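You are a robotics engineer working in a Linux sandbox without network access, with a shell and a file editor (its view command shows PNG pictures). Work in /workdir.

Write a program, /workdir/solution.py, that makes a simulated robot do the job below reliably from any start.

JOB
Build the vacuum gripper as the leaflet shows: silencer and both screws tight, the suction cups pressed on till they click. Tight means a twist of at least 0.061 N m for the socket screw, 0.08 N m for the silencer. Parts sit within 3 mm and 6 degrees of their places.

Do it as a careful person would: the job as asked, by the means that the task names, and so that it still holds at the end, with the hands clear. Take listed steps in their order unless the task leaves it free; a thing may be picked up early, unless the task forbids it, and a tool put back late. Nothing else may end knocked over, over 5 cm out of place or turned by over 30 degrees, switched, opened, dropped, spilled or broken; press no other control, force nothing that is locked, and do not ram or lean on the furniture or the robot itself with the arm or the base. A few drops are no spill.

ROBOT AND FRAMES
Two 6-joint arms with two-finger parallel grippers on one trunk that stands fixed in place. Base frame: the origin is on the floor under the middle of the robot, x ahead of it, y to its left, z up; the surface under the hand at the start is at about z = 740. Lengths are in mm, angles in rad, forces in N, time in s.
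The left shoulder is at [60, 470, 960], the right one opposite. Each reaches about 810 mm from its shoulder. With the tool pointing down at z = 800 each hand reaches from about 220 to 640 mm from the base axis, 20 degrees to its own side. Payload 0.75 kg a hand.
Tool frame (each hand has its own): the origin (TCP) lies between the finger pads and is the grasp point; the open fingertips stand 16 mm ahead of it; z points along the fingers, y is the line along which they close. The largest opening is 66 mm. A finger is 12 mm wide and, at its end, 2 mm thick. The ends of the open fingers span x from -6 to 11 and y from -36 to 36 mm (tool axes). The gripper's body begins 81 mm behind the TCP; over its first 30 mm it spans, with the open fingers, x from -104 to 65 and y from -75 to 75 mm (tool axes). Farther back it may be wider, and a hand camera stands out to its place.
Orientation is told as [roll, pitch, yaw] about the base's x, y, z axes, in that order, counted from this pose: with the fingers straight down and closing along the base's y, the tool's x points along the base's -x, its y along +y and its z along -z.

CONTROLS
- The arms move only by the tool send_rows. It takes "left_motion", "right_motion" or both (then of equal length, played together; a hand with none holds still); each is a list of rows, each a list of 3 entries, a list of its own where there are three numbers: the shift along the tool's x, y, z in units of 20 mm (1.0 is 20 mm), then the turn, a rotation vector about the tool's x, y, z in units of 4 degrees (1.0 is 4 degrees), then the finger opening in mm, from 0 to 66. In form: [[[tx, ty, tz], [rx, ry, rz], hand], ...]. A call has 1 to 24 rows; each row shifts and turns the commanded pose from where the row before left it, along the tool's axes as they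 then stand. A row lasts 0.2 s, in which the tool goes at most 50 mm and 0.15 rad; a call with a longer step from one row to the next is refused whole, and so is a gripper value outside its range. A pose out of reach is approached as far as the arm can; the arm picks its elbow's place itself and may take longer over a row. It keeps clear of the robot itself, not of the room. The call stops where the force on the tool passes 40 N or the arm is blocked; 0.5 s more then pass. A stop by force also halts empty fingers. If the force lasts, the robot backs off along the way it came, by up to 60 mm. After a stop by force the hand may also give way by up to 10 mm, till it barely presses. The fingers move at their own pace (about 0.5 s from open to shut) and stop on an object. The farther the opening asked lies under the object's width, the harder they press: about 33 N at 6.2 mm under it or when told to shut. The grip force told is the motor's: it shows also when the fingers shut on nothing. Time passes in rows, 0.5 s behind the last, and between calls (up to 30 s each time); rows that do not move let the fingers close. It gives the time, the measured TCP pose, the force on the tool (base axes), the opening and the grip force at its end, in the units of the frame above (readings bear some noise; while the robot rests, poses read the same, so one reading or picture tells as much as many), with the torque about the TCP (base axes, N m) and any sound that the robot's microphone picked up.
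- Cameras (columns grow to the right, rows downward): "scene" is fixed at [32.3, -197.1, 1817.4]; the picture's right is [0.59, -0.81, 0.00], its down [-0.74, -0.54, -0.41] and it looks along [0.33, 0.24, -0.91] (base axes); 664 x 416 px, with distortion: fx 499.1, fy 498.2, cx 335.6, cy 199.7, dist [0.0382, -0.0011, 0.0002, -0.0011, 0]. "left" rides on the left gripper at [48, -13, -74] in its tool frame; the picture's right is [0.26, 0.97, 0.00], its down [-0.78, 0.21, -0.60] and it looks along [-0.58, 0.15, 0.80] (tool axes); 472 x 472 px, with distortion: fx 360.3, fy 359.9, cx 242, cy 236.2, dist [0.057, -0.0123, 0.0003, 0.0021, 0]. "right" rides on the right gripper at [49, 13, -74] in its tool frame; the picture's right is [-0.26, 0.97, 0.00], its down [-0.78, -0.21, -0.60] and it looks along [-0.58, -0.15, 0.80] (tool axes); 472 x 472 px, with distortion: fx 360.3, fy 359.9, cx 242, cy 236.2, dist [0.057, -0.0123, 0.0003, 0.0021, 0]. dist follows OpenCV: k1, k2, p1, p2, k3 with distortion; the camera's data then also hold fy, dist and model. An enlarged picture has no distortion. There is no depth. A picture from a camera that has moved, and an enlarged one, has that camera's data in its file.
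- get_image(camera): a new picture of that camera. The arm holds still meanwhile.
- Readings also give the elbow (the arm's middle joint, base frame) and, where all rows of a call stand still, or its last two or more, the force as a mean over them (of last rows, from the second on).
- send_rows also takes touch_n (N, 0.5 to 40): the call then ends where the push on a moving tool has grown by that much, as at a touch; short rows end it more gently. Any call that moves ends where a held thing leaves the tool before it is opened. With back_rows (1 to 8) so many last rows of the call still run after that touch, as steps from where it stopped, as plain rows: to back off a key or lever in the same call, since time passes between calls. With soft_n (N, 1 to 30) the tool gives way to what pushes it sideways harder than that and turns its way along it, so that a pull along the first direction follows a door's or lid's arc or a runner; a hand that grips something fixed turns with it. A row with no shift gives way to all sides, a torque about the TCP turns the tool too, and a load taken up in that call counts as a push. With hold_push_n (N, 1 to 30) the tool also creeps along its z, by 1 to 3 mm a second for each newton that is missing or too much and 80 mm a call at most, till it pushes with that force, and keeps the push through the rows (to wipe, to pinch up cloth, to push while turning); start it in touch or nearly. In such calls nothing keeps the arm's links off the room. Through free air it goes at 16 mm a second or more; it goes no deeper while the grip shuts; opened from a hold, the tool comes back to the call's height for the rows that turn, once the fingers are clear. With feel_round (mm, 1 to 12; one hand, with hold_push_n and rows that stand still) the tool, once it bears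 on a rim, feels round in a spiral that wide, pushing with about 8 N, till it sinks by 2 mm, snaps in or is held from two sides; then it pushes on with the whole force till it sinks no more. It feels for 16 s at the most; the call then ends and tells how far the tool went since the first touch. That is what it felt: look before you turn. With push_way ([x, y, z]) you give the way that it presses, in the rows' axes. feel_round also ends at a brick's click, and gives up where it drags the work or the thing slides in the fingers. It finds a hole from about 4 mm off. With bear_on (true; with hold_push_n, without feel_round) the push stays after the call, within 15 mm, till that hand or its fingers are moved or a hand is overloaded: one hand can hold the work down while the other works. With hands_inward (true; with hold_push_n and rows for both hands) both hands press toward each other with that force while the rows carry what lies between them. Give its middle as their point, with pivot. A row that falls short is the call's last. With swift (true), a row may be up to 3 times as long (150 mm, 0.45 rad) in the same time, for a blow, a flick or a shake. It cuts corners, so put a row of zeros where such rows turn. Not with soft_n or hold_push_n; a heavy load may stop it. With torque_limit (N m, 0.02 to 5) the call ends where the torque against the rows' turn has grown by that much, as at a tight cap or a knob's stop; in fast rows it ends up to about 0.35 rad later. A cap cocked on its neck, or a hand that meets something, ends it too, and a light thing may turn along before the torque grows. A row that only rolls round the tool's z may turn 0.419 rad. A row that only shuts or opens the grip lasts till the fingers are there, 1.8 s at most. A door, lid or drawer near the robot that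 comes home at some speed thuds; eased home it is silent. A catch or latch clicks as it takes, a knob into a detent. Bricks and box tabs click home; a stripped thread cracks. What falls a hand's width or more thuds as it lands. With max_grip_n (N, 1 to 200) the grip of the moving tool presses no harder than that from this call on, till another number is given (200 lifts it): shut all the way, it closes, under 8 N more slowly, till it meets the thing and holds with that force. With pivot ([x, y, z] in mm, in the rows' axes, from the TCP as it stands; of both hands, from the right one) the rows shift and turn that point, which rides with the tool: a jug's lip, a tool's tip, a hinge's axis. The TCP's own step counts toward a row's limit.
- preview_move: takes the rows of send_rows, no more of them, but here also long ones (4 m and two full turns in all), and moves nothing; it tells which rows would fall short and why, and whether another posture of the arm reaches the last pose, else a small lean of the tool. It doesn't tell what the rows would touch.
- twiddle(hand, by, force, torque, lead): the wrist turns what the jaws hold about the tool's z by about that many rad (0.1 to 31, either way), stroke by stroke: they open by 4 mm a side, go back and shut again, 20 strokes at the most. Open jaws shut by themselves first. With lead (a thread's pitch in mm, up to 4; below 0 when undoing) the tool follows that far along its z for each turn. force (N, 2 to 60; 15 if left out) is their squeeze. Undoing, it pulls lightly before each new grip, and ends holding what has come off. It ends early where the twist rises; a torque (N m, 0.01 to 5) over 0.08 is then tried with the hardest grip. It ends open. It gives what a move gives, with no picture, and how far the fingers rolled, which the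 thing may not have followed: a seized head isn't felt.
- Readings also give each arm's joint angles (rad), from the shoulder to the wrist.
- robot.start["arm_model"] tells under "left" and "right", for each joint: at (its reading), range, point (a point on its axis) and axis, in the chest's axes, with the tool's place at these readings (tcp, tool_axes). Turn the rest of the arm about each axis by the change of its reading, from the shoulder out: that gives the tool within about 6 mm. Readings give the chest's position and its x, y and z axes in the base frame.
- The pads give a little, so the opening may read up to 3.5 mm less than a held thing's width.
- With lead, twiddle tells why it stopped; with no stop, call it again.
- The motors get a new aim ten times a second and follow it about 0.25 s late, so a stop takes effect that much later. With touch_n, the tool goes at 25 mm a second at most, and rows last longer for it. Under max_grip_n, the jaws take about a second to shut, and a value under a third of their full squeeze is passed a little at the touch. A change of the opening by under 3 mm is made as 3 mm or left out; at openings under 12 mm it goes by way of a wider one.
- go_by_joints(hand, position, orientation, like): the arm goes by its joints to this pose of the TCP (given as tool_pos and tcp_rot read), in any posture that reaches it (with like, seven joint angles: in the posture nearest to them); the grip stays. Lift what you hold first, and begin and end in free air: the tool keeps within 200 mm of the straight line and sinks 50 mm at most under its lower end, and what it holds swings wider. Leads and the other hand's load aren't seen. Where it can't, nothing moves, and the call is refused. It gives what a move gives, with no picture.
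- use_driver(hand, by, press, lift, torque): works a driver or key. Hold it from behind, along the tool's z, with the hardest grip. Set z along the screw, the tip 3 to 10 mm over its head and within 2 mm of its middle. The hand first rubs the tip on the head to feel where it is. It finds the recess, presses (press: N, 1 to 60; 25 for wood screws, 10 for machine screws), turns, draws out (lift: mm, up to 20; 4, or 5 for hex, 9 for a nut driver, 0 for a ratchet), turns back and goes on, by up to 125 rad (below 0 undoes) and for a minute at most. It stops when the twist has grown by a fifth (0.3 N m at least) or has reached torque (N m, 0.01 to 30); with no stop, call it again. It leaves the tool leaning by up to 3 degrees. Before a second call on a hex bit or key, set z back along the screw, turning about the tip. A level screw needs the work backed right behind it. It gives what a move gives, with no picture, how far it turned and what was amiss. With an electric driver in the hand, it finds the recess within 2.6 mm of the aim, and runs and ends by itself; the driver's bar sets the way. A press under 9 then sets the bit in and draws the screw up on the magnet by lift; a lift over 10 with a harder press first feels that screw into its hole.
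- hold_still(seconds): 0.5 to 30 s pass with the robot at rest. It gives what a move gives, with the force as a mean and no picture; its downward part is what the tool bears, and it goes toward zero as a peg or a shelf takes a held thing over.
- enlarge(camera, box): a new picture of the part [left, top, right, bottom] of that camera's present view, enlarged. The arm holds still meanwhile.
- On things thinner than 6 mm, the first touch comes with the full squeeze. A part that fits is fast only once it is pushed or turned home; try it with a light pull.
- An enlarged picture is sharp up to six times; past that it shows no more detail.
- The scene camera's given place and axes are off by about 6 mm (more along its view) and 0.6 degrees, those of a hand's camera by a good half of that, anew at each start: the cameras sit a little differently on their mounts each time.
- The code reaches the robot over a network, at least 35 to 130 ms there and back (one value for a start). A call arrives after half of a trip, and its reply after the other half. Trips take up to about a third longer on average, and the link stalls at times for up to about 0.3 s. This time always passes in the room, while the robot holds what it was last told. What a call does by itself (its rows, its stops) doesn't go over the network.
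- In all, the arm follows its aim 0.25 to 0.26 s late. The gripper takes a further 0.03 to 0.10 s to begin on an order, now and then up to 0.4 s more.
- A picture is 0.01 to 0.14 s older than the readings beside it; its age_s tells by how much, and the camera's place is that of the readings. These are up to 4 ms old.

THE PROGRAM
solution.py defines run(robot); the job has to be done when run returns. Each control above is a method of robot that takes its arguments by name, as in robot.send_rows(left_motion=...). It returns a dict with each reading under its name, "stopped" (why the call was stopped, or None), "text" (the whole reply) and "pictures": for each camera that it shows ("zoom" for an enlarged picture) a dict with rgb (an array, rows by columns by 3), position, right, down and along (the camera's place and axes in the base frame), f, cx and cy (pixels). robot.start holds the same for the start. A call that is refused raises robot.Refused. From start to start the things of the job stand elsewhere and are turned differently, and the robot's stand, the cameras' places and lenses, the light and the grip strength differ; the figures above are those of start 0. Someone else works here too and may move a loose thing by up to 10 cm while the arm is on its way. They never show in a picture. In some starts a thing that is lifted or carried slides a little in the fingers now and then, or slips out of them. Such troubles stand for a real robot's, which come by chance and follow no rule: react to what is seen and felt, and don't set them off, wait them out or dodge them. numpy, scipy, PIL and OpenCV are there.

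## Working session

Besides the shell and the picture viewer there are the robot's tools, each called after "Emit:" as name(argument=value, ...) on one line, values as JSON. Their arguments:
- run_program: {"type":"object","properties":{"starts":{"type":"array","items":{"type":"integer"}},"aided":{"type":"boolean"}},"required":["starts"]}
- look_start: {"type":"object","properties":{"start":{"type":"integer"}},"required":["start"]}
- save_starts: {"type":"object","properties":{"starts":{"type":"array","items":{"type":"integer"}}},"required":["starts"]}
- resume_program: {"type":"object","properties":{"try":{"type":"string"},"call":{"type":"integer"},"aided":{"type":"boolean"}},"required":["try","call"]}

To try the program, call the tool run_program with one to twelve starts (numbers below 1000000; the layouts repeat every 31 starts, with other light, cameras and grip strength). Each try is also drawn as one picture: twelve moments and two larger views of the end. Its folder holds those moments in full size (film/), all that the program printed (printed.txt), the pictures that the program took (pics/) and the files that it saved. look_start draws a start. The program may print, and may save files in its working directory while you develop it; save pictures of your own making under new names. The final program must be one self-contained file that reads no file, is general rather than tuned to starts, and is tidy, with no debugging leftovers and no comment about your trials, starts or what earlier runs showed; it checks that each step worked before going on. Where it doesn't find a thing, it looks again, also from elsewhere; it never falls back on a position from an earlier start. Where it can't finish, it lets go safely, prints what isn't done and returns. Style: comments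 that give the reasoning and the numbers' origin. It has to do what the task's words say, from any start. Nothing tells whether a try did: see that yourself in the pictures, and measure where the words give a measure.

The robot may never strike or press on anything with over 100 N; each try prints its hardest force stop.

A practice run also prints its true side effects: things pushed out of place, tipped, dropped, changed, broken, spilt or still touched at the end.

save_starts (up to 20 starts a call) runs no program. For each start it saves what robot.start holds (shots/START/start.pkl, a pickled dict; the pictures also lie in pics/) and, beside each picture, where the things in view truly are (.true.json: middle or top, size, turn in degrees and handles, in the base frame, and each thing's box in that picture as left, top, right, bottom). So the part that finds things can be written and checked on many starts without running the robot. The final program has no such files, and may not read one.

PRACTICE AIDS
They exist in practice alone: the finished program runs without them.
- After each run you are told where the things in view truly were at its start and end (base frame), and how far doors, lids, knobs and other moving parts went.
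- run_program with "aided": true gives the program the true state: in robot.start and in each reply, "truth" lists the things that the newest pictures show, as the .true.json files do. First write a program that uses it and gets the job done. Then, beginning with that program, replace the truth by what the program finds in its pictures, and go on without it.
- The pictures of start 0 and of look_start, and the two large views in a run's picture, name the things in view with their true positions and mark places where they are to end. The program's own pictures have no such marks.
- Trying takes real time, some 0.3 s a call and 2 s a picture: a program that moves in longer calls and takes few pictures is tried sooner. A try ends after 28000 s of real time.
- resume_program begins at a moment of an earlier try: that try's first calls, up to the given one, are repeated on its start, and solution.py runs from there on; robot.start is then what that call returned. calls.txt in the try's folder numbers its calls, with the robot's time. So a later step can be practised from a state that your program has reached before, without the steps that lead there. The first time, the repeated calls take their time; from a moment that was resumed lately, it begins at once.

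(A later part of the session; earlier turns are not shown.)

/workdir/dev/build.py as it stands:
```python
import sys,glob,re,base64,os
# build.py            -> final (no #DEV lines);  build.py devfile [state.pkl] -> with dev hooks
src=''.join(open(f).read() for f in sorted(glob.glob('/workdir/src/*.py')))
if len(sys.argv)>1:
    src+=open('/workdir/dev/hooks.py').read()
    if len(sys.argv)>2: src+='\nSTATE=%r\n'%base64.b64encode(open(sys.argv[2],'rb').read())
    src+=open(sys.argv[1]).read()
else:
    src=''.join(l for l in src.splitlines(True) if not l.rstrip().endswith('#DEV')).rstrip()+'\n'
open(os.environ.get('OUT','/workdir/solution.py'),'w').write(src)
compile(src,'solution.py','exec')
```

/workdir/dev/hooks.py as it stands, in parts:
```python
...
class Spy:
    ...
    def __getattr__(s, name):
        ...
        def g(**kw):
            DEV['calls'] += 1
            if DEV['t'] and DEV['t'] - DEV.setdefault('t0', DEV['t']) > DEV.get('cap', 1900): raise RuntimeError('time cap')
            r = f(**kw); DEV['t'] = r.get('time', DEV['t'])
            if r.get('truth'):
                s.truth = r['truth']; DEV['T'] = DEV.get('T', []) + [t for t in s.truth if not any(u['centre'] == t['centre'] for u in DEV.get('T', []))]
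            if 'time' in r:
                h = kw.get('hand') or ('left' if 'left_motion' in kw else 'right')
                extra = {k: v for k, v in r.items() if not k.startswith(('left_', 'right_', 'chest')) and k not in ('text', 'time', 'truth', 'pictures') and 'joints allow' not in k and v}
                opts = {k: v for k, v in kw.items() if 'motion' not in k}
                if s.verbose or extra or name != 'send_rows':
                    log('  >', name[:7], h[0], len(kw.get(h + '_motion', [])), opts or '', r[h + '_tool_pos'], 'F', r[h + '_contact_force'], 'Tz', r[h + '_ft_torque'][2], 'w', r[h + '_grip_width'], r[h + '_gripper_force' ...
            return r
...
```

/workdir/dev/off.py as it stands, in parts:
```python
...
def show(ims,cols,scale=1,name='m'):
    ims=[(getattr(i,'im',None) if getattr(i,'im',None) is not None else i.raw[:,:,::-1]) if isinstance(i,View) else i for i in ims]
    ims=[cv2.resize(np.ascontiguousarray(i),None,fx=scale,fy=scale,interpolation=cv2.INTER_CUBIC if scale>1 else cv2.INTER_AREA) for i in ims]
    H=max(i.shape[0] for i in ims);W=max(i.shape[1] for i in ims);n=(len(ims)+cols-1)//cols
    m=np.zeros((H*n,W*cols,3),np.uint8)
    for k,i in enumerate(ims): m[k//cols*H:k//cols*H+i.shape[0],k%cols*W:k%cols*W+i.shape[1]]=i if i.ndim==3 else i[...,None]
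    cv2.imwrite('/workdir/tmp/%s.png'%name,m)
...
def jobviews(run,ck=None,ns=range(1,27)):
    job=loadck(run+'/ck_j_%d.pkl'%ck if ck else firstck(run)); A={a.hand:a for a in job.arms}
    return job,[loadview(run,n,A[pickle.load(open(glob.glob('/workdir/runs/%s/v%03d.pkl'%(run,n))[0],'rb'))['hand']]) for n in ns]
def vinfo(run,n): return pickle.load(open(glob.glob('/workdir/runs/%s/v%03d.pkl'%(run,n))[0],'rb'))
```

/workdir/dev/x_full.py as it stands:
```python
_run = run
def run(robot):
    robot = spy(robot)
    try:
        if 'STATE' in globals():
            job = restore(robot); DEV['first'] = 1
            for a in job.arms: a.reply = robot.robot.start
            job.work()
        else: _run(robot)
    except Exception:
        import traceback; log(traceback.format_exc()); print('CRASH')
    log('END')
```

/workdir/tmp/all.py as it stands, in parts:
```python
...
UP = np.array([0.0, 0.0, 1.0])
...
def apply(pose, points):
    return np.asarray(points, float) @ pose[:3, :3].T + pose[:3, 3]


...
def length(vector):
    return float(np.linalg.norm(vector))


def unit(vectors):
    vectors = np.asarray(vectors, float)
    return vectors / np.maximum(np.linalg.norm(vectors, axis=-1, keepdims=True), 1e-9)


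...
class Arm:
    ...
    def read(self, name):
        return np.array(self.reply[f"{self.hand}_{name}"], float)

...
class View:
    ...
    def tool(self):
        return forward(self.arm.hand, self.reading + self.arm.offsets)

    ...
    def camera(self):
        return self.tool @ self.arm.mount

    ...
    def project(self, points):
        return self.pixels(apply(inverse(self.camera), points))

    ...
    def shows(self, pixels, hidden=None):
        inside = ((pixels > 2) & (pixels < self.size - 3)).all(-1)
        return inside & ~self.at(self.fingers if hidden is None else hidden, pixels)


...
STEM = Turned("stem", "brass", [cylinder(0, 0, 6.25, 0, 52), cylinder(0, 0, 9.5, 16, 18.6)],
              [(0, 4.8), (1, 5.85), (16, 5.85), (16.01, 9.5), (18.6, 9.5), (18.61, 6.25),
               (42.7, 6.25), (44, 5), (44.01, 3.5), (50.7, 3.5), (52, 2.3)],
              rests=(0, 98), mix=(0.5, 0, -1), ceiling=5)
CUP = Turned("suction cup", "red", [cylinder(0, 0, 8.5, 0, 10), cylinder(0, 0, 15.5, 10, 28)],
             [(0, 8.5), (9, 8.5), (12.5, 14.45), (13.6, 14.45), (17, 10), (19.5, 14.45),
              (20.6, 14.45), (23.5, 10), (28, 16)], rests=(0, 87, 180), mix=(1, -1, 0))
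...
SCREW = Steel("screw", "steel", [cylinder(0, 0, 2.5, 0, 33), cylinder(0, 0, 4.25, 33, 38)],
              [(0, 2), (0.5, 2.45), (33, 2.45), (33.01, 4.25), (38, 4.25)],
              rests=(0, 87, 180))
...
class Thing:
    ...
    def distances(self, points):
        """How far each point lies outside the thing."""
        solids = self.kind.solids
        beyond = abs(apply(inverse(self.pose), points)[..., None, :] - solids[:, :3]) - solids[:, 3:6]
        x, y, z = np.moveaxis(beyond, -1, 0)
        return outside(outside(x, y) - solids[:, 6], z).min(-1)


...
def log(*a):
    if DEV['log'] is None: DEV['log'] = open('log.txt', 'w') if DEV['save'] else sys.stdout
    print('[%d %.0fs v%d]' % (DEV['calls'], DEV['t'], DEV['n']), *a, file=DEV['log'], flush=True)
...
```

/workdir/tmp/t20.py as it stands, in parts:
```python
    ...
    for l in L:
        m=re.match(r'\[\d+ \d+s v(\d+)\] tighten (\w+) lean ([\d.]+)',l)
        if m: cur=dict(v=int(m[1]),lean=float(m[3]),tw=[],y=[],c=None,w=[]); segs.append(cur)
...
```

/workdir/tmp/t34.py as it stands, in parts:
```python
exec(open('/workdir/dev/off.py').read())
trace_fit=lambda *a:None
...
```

```bash
cd /workdir; ls runs/031_start110/film; ls runs/031_start110 | grep -v "^[vo][0-9]\|^ck_"; for s in 100 105 106; do echo == $s; grep -n "MOVE\|TROUBLE\|MISS\|PUT BACK\|freeing" runs/031_start$s/log.txt | cut -c1-170; done; grep -c MISS runs/031_*/log.txt | tr '\n' ' '
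```

```text
00_0s.png
01_36s.png
02_63s.png
03_130s.png
04_192s.png
05_237s.png
06_329s.png
07_407s.png
08_561s.png
09_768s.png
10_853s.png
11_1000s.png
calls.txt
film
film.png
log.txt
pics
printed.txt
sends.pkl
solution.py
truth.pkl
== 100
44:[57 83s v26] MOVE silencer left [498.  20. 761.] -> [395. -14. 808.]  w 19 cost 0.5 pick 24/554 [-0.3  0.8  0.6] put 24/509 [ 0.   0.7 -0. ]
82:[156 236s v32] MOVE stem left [405. 202. 766.] -> [428.  47. 812.]  w 12.5 cost 0.5 pick 8/422 [ 0.2  0.7 -1.1] put 8/539 [-0.   1.1  0.1]
95:[180 278s v37] MOVE stem left [307. 148. 766.] -> [428. 151. 812.]  w 12.5 cost 0.4 pick 0/408 [-0.   0.8  0.9] put 0/495 [-0.   1.1 -0.1]
108:[201 312s v42] MOVE stem left [381. 250. 766.] -> [360. 150. 812.]  w 12.5 cost 0.4 pick 0/393 [-0.   0.7  0. ] put 0/446 [-0.  1.  0.]
121:[226 346s v47] MOVE stem right [416. -53. 766.] -> [360.  46. 812.]  w 12.5 cost 0.7 pick 16/509 [ 0.3  0.8 -0.9] put 16/546 [-0.   0.9  0.1]
133:[247 378s v52] MOVE keeper left [408. 344. 756.] -> [394.  98. 808.]  w 30 cost 2.5 pick 0/371 [-0.   0.7 -1.3] put 0/506 [-0.   1.1 -0.7]
138:[257 398s v54] PUT BACK stopped in row 13 (left hand): the held thing left the tool; the commanded pose is now the measured one
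139:[257 398s v54] TROUBLE stopped in row 13 (left hand): the held thing left the tool; the commanded pose is now the measured one
151:[313 476s v80] MOVE keeper left [302. 232. 744.] -> [394.  98. 808.]  w 30 cost 5.0 pick 8/323 [-0.2  0.5  1.1] put 8/485 [ 0.1  0.9 -0.8]
167:[341 526s v85] MOVE screw right [ 435. -164.  763.] -> [394.  74. 804.]  w 8.5 cost 3.7 pick 24/547 [-0.3  1.5 -0.6] put 24/555 [-0.1  0.8 -2.8]
178:[368 575s v89] MOVE screw right [ 443. -132.  763.] -> [394. 122. 804.]  w 8.5 cost 4.6 pick 32/499 [-0.7  1.1  1.9] put 32/573 [-0.1  0.8  0.1]
275:[627 926s v95] MOVE suction cup right [ 238. -242.  755.] -> [428.  47. 844.]  w 30 cost 10.1 pick 15/246 [ 0.7  0.3 -1.5] put 72/544 [-1.5  1.1 -1.1]
291:[658 976s v100] MOVE suction cup right [ 296. -214.  762.] -> [428. 151. 844.]  w 30 cost 2.8 pick 48/491 [-0.3  1.6 -0.3] put 48/572 [-0.5  0.5 -2.5]
306:[684 1021s v105] MOVE suction cup right [ 301. -314.  754.] -> [360. 150. 844.]  w 30 cost 1.7 pick 40/398 [0.4 1.2 0.3] put 40/561 [0.4 0.6 2.6]
316:[707 1062s v109] MISS [-0.3   1.54  9.3 ]
328:[728 1087s v112] MOVE suction cup right [ 541. -213.  754.] -> [360.  46. 844.]  w 30 cost 0.5 pick 16/491 [ 0.   0.7 -0.1] put 16/550 [-0.   1.   0.1]
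== 105
45:[57 81s v26] freeing stem [634.89  -2.54 766.04] 4.008507541944908 0.0
46:[57 81s v26] MOVE stem right [635.  -3. 766.] -> [ 330. -160.  766.] RELAY w 12.5 cost 4.0 pick 55/582 [ 0.9  0.4 -1.1] put 55/542 [ 0.5  1.8 -2.6]
55:[75 131s v29] freeing suction cup [598.18 -59.02 753.88] 2.438270155611671 0.0
56:[75 131s v29] MOVE suction cup right [598. -59. 754.] -> [ 430. -140.  754.] RELAY w 31 cost 2.4 pick 45/562 [ 0.8  0.7 -1.3] put 45/498 [ 0.8  1.2 -2.2]
66:[94 176s v32] MOVE silencer right [ 549. -385.  760.] -> [ 493. -111.  808.]  w 19 cost 0.0 pick 8/471 [ 0.   0.8 -0. ] put 8/541 [ 0.   1.1 -0.1]
104:[201 315s v38] MOVE stem right [332.  73. 766.] -> [528. -51. 812.]  w 12.5 cost 0.8 pick 24/526 [ 0.1  0.6 -0.1] put 24/548 [ 0.   0.8 -0.1]
117:[223 352s v43] MOVE stem left [656. 254. 766.] -> [528.  53. 812.]  w 12.5 cost 0.8 pick 24/552 [ 0.   0.7 -0.1] put 24/548 [ 0.   0.8 -0.1]
129:[246 388s v48] MOVE stem right [ 329. -160.  766.] -> [460. -51. 812.]  w 12.5 cost 0.6 pick 8/391 [-0.2  0.6  0.8] put 8/557 [-0.   1.1  0. ]
141:[269 422s v53] MOVE stem left [432. 111. 766.] -> [460.  53. 812.]  w 12.5 cost 0.6 pick 8/492 [ 0.   0.8 -0. ] put 8/556 [-0.   1.1  0. ]
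155:[290 453s v58] MOVE keeper left [524. 170. 756.] -> [494.   1. 808.]  w 26 cost 3.7 pick 16/460 [-0.3  0.7  1.1] put 16/550 [-0.2  1.1  1. ]
160:[298 466s v60] PUT BACK stopped in row 7 (left hand): the held thing left the tool; the commanded pose is now the measured one
161:[298 466s v60] TROUBLE stopped in row 7 (left hand): the held thing left the tool; the commanded pose is now the measured one
174:[355 544s v86] MOVE keeper left [524. 168. 756.] -> [494.   1. 808.]  w 26 cost 3.8 pick 24/449 [-0.6  0.7  1.5] put 24/531 [-0.4  0.9  1.1]
188:[379 583s v91] MOVE screw right [ 567. -211.  763.] -> [494. -23. 804.]  w 8.5 cost 3.4 pick 16/554 [-0.3  1.1  1.4] put 16/571 [-0.   1.1  0. ]
201:[406 626s v95] MOVE screw right [ 554. -181.  763.] -> [494.  25. 804.]  w 8.5 cost 4.1 pick 32/495 [-0.7  0.7  1.3] put 32/551 [ 0.1  0.7 -0.2]
422:[882 1443s v101] MOVE suction cup right [ 432. -142.  754.] -> [528. -51. 844.]  w 30 cost 0.9 pick 24/451 [-0.6  0.7  1.5] put 24/552 [ 0.   0.9 -0.1]
437:[906 1485s v106] MOVE suction cup left [410.   1. 754.] -> [528.  53. 844.]  w 30 cost 0.8 pick 24/527 [-0.4  0.8  1.1] put 24/551 [ 0.   0.9 -0.1]
452:[930 1526s v111] MOVE suction cup right [ 482. -237.  754.] -> [460. -51. 844.]  w 30 cost 1.0 pick 16/436 [-0.3  0.6  0.8] put 16/532 [-0.  1.  0.]
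468:[956 1566s v116] MOVE suction cup left [346.  -6. 754.] -> [460.  53. 844.]  w 30 cost 0.5 pick 16/502 [-0.   0.7  0.1] put 16/531 [-0.   0.9  0. ]
485:[981 1604s v120] MISS [-1.94  0.21 -2.15]
== 106
45:[57 81s v26] MOVE silencer right [ 447. -138.  760.] -> [ 493. -117.  808.]  w 19 cost 0.0 pick 8/485 [-0.   0.8  0.1] put 8/536 [ 0.   1.1 -0.1]
80:[146 211s v32] MOVE stem left [491. 111. 766.] -> [528.  47. 812.]  w 12.5 cost 1.0 pick 24/513 [ 0.5  0.8 -1.3] put 24/552 [ 0.   0.8 -0.1]
93:[171 253s v37] MOVE stem right [356.  52. 766.] -> [527. -57. 812.]  w 12.5 cost 0.8 pick 24/522 [-0.2  0.6  0.5] put 24/544 [ 0.   0.8 -0.1]
105:[193 288s v42] MOVE stem left [447. 108. 766.] -> [460.  47. 812.]  w 12.5 cost 0.6 pick 16/476 [ 0.   0.6 -0. ] put 16/531 [-0.   0.9  0. ]
118:[218 323s v47] MOVE stem right [393. -36. 766.] -> [459. -57. 812.]  w 12.5 cost 0.5 pick 8/522 [-0.   0.9  0.2] put 8/552 [-0.   1.1  0. ]
131:[243 358s v52] MOVE keeper left [608. 210. 756.] -> [494.  -5. 808.]  w 26 cost 3.7 pick 16/517 [-0.1  0.7  0.2] put 16/554 [-0.2  1.1  1. ]
145:[267 392s v57] MOVE screw right [ 533. -284.  763.] -> [494.  19. 804.]  w 8.5 cost 4.0 pick 32/551 [-0.5  1.4  2.2] put 32/546 [-0.1  0.6  0.1]
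158:[290 434s v61] MOVE screw right [ 531. -251.  763.] -> [493. -29. 804.]  w 8.5 cost 3.1 pick 16/490 [-0.3  0.9  1.2] put 16/567 [-0.  1.  0.]
383:[820 1304s v67] MOVE suction cup right [ 364. -363.  754.] -> [528.  47. 844.]  w 30 cost 1.9 pick 40/435 [0.3 1.3 0.3] put 40/569 [-0.3  0.6 -2.6]
397:[849 1352s v72] MOVE suction cup right [ 559. -176.  754.] -> [527. -57. 844.]  w 30 cost 0.8 pick 24/508 [ 0.4  0.6 -0.8] put 24/548 [ 0.   0.8 -0.1]
399:[853 1364s v74] TROUBLE something has been moved
401:[853 1364s v74] MOVE suction cup right [ 455. -362.  754.] -> [527. -57. 844.]  w 30 cost 0.9 pick 24/381 [ 0.7  0.6 -1.9] put 24/548 [ 0.   0.8 -0.1]
415:[875 1396s v79] MOVE suction cup right [ 618. -265.  754.] -> [459. -57. 844.]  w 30 cost 0.5 pick 16/541 [-0.1  0.8  0.2] put 16/528 [-0.   0.9  0. ]
430:[902 1431s v84] TROUBLE there is no way to bring a suction cup to its place
438:[958 1508s v110] MOVE suction cup right [ 621. -196.  755.] -> [350. -20. 755.] RELAY w 30 cost 9.8 pick 25/573 [-0.4  1.   1.1] put 25/496 [-0.6  0.8  1.5]
447:[982 1548s v113] MOVE suction cup right [351. -20. 755.] -> [460.  47. 844.]  w 30 cost 3.5 pick 15/567 [ 0.2  1.4 -2.3] put 72/526 [-1.6  0.9 -1. ]
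runs/031_start100/log.txt:1 runs/031_start101/log.txt:1 runs/031_start102/log.txt:1 runs/031_start103/log.txt:0 runs/031_start104/log.txt:1 runs/031_start105/log.txt:1 runs/031_start106/log.txt:0 runs/031_start107/log.txt:0 runs/031_start108/log.txt:1 runs/031_start109/log.txt:0 runs/031_start110/log.txt:0 runs/031_start111/log.txt:0 
```

View /workdir/runs/031_start110/film.png

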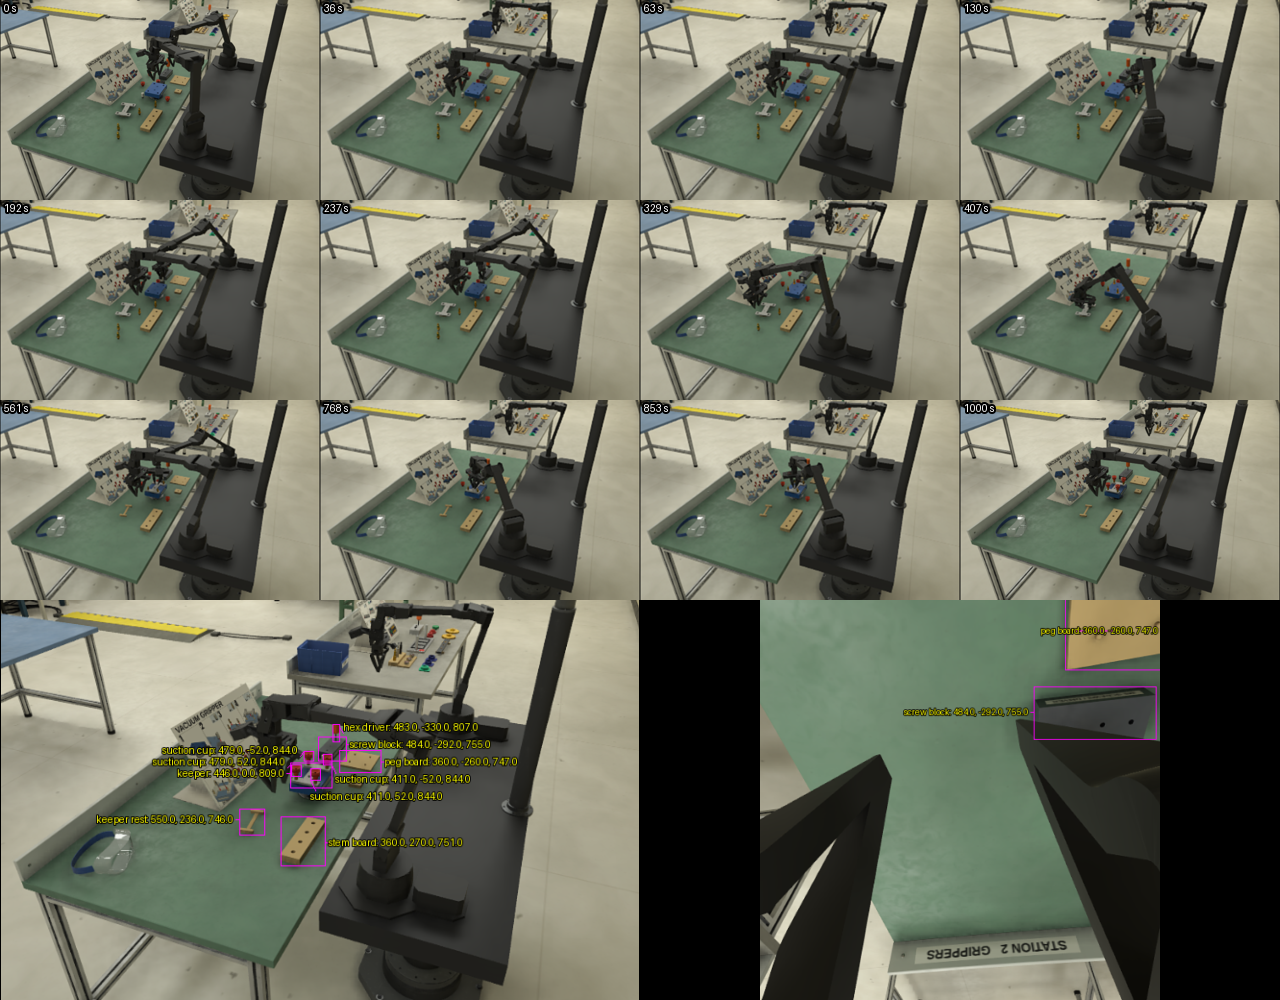

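```bash
cd /workdir; sed -n 133,140p runs/031_start100/log.txt | cut -c1-220; sed -n 155,161p runs/031_start105/log.txt | cut -c1-220; grep -h "left the tool" runs/02[89]*/log.txt runs/030*/log.txt | grep TROUBLE | wc -l; for f in runs/02[89]*/log.txt runs/03[01]*/log.txt; do awk -v f=$f '/\] MOVE/{m=$5" "$6} /TROUBLE.*left the tool/{print f, m}' $f; done | uniq -c | head -20
cat > dev/tend.py <<'EOF'
# the last wide pictures of the body in dev runs, and the twists
exec(open('/workdir/dev/off.py').read())
import re
ims=[]
for d in sorted(glob.glob('/workdir/runs/'+sys.argv[1])):
    run=os.path.basename(d); ck=max(int(f.split('_')[-1][:-4]) for f in glob.glob(d+'/ck_j_*')); N=len(glob.glob(d+'/v*.pkl'))
    job,V=jobviews(run,ck,range(N-19,N+1)); b=job.bench
    S=[p for p in b.fitted if p.kind is SCREW]
    for p in S:
        top=apply(p.pose,UP*36)
        def free(v):
            ray=top+unit(v.camera[:3,3]-top)*np.arange(8,120,3)[:,None]
            h=vinfo(run,v.n)['held']; T=[t for t in b.fitted if t.kind in (CUP,STEM)]+([Thing(CUP,v.tool@h[1])] if h else [])
            return min(t.distances(ray).min() for t in T)>3
        W=[v for v in V if all(v.shows(v.project(top+o)) for o in ((6,0,0),(-6,0,0),(0,6,0),(0,-6,0))) and free(v)]
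        if not W: ims.append(np.zeros((150,150,3),np.uint8)); continue
        v=max(W,key=lambda v:v.f/length(v.camera[:3,3]-top)); c=v.project(top); r=13*v.f/length(v.camera[:3,3]-top)
        im=cv2.resize(cv2.getRectSubPix(np.ascontiguousarray(v.raw[:,:,::-1]),(int(2*r),int(2*r)),tuple(map(float,c))),(150,150),interpolation=cv2.INTER_CUBIC)
        cv2.putText(im,run[9:],(2,12),0,.45,(0,255,255)); ims.append(im)
    out=[]
    for l in open(d+'/log.txt'):
        if '] tighten' in l: out.append([l.split('lean')[1].split()[0]])
        m=re.search(r'stroke ([\d.]+) \[(.*?)\]',l)
        if m and len(m[2].split())>1: out[-1].append('%.3f'%np.sort(np.array(m[2].split(),float))[-3:].mean())
    print(run[9:],' | '.join('lean %s: %s'%(o[0],' '.join(x[1:] for x in o[1:])) for o in out))
show(ims,8)
EOF
OMP_NUM_THREADS=1 python3 dev/tend.py '031*'
```

```text
[247 378s v52] MOVE keeper left [408. 344. 756.] -> [394.  98. 808.]  w 30 cost 2.5 pick 0/371 [-0.   0.7 -1.3] put 0/506 [-0.   1.1 -0.7]
[251 387s v54] sight [-0.51  1.65  1.25] [-0.32  0.73  1.95  0.01] 167 0.99 0.96 []
[254 392s v54] at grasp [0.25 0.4  0.01]
[255 393s v54] width 29.3 33.0 [ 0.46  0.38 -0.08]
[257 398s v54]   > send_ro l 17  [405.2, 102.0, 924.0] F [1.5, -2.9, 1.8] Tz 0.03 w 0.0 25.9 {'stopped': 'stopped in row 13 (left hand): the held thing left the tool; the commanded pose is now the measured one', 'stopped
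[257 398s v54] PUT BACK stopped in row 13 (left hand): the held thing left the tool; the commanded pose is now the measured one
[257 398s v54] TROUBLE stopped in row 13 (left hand): the held thing left the tool; the commanded pose is now the measured one
[258 400s v54] checkpoint j
[290 453s v58] MOVE keeper left [524. 170. 756.] -> [494.   1. 808.]  w 26 cost 3.7 pick 16/460 [-0.3  0.7  1.1] put 16/550 [-0.2  1.1  1. ]
[293 458s v60] sight [ 0.15 -0.14 -0.71] [ 0.45  0.06 -0.26  0.01] 153 1.00 0.89 []
[296 463s v60] at grasp [ 0.18 -0.14 -0.59]
[297 464s v60] width 25.4 28.9 [ 0.1   0.95 -0.25]
[298 466s v60]   > send_ro l 7  [489.5, 209.5, 816.6] F [1.7, -1.8, 1.1] Tz 0.03 w 0.0 22.2 {'stopped': 'stopped in row 7 (left hand): the held thing left the tool; the commanded pose is now the measured one', 'stopped i
[298 466s v60] PUT BACK stopped in row 7 (left hand): the held thing left the tool; the commanded pose is now the measured one
[298 466s v60] TROUBLE stopped in row 7 (left hand): the held thing left the tool; the commanded pose is now the measured one
3
      1 runs/028_start10/log.txt keeper left
      1 runs/028_start27/log.txt stem left
      1 runs/029_start30/log.txt screw right
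      1 runs/031_start100/log.txt keeper left
      1 runs/031_start105/log.txt keeper left
100 lean 0.02: .310 .293 | lean 0.00: .113 .100 | lean 0.00: .087 .100 .077 .113
101 lean 0.00: .290 .277 | lean 0.00: .110 .083 .123 | lean 0.00: .087 .093
102 lean 0.02: .267 .260 | lean 0.30: .013 .077 .090 .097 | lean 0.30: .017 .107 .073 .083 .087
103 lean 0.00: .290 .300 | lean 0.00: .073 .100 .137 | lean 0.00: .113 .113
104 lean 0.00: .287 .267 | lean 0.00: .090 .107 | lean 0.00: .103 .157
105 lean 0.00: .300 .297 | lean 0.28: .103 .083 .070 .077 .077 | lean 0.28: .083 .100 .080 .070 .097
106 lean 0.00: .253 .243 | lean 0.30: .077 .060 .080 .077 .060 .107 .067 | lean 0.26: .077 .090 .067 .083
107 lean 0.00: .337 .350 | lean 0.06: .140 .133 | lean 0.00: .133 .130
108 lean 0.40: .250 .283 | lean 0.52: .100 .080 .080 .077 .090 | lean 0.36: .047 .103 .110
109 lean 0.00: .317 .267 | lean 0.06: .097 .153 | lean 0.00: .167 .113
110 lean 0.00: .267 .257 | lean 0.06: .040 .080 .103 .097 | lean 0.06: .100 .097
111 lean 0.00: .287 .297 | lean 0.00: .150 .150 | lean 0.00: .103 .110
```

View /workdir/tmp/m.png

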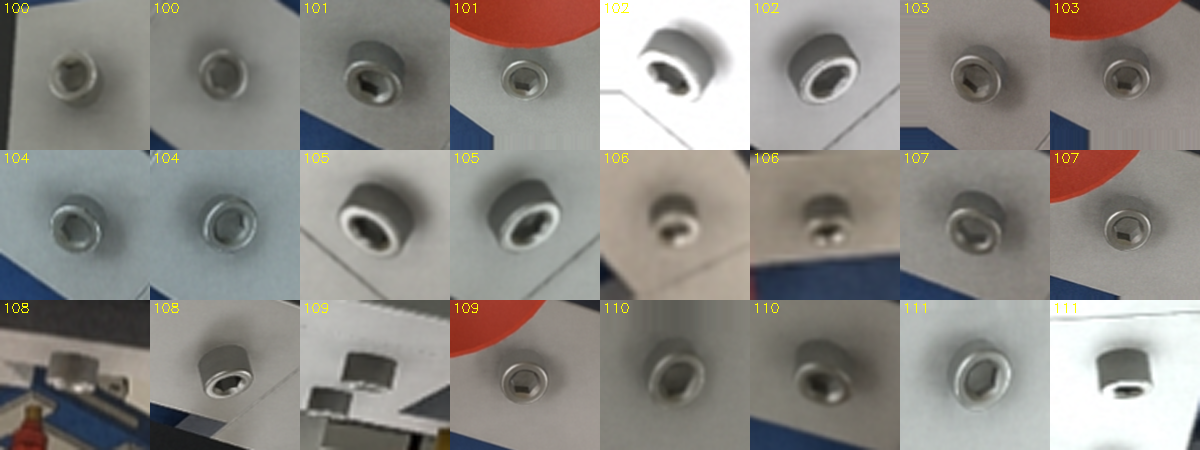

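```bash
cd /workdir; sed -i "s/DEV.get('cap', 1900)/DEV.get('cap', 2300)/" dev/hooks.py; python3 dev/build.py dev/x_full.py
```

```text
(no output)
```

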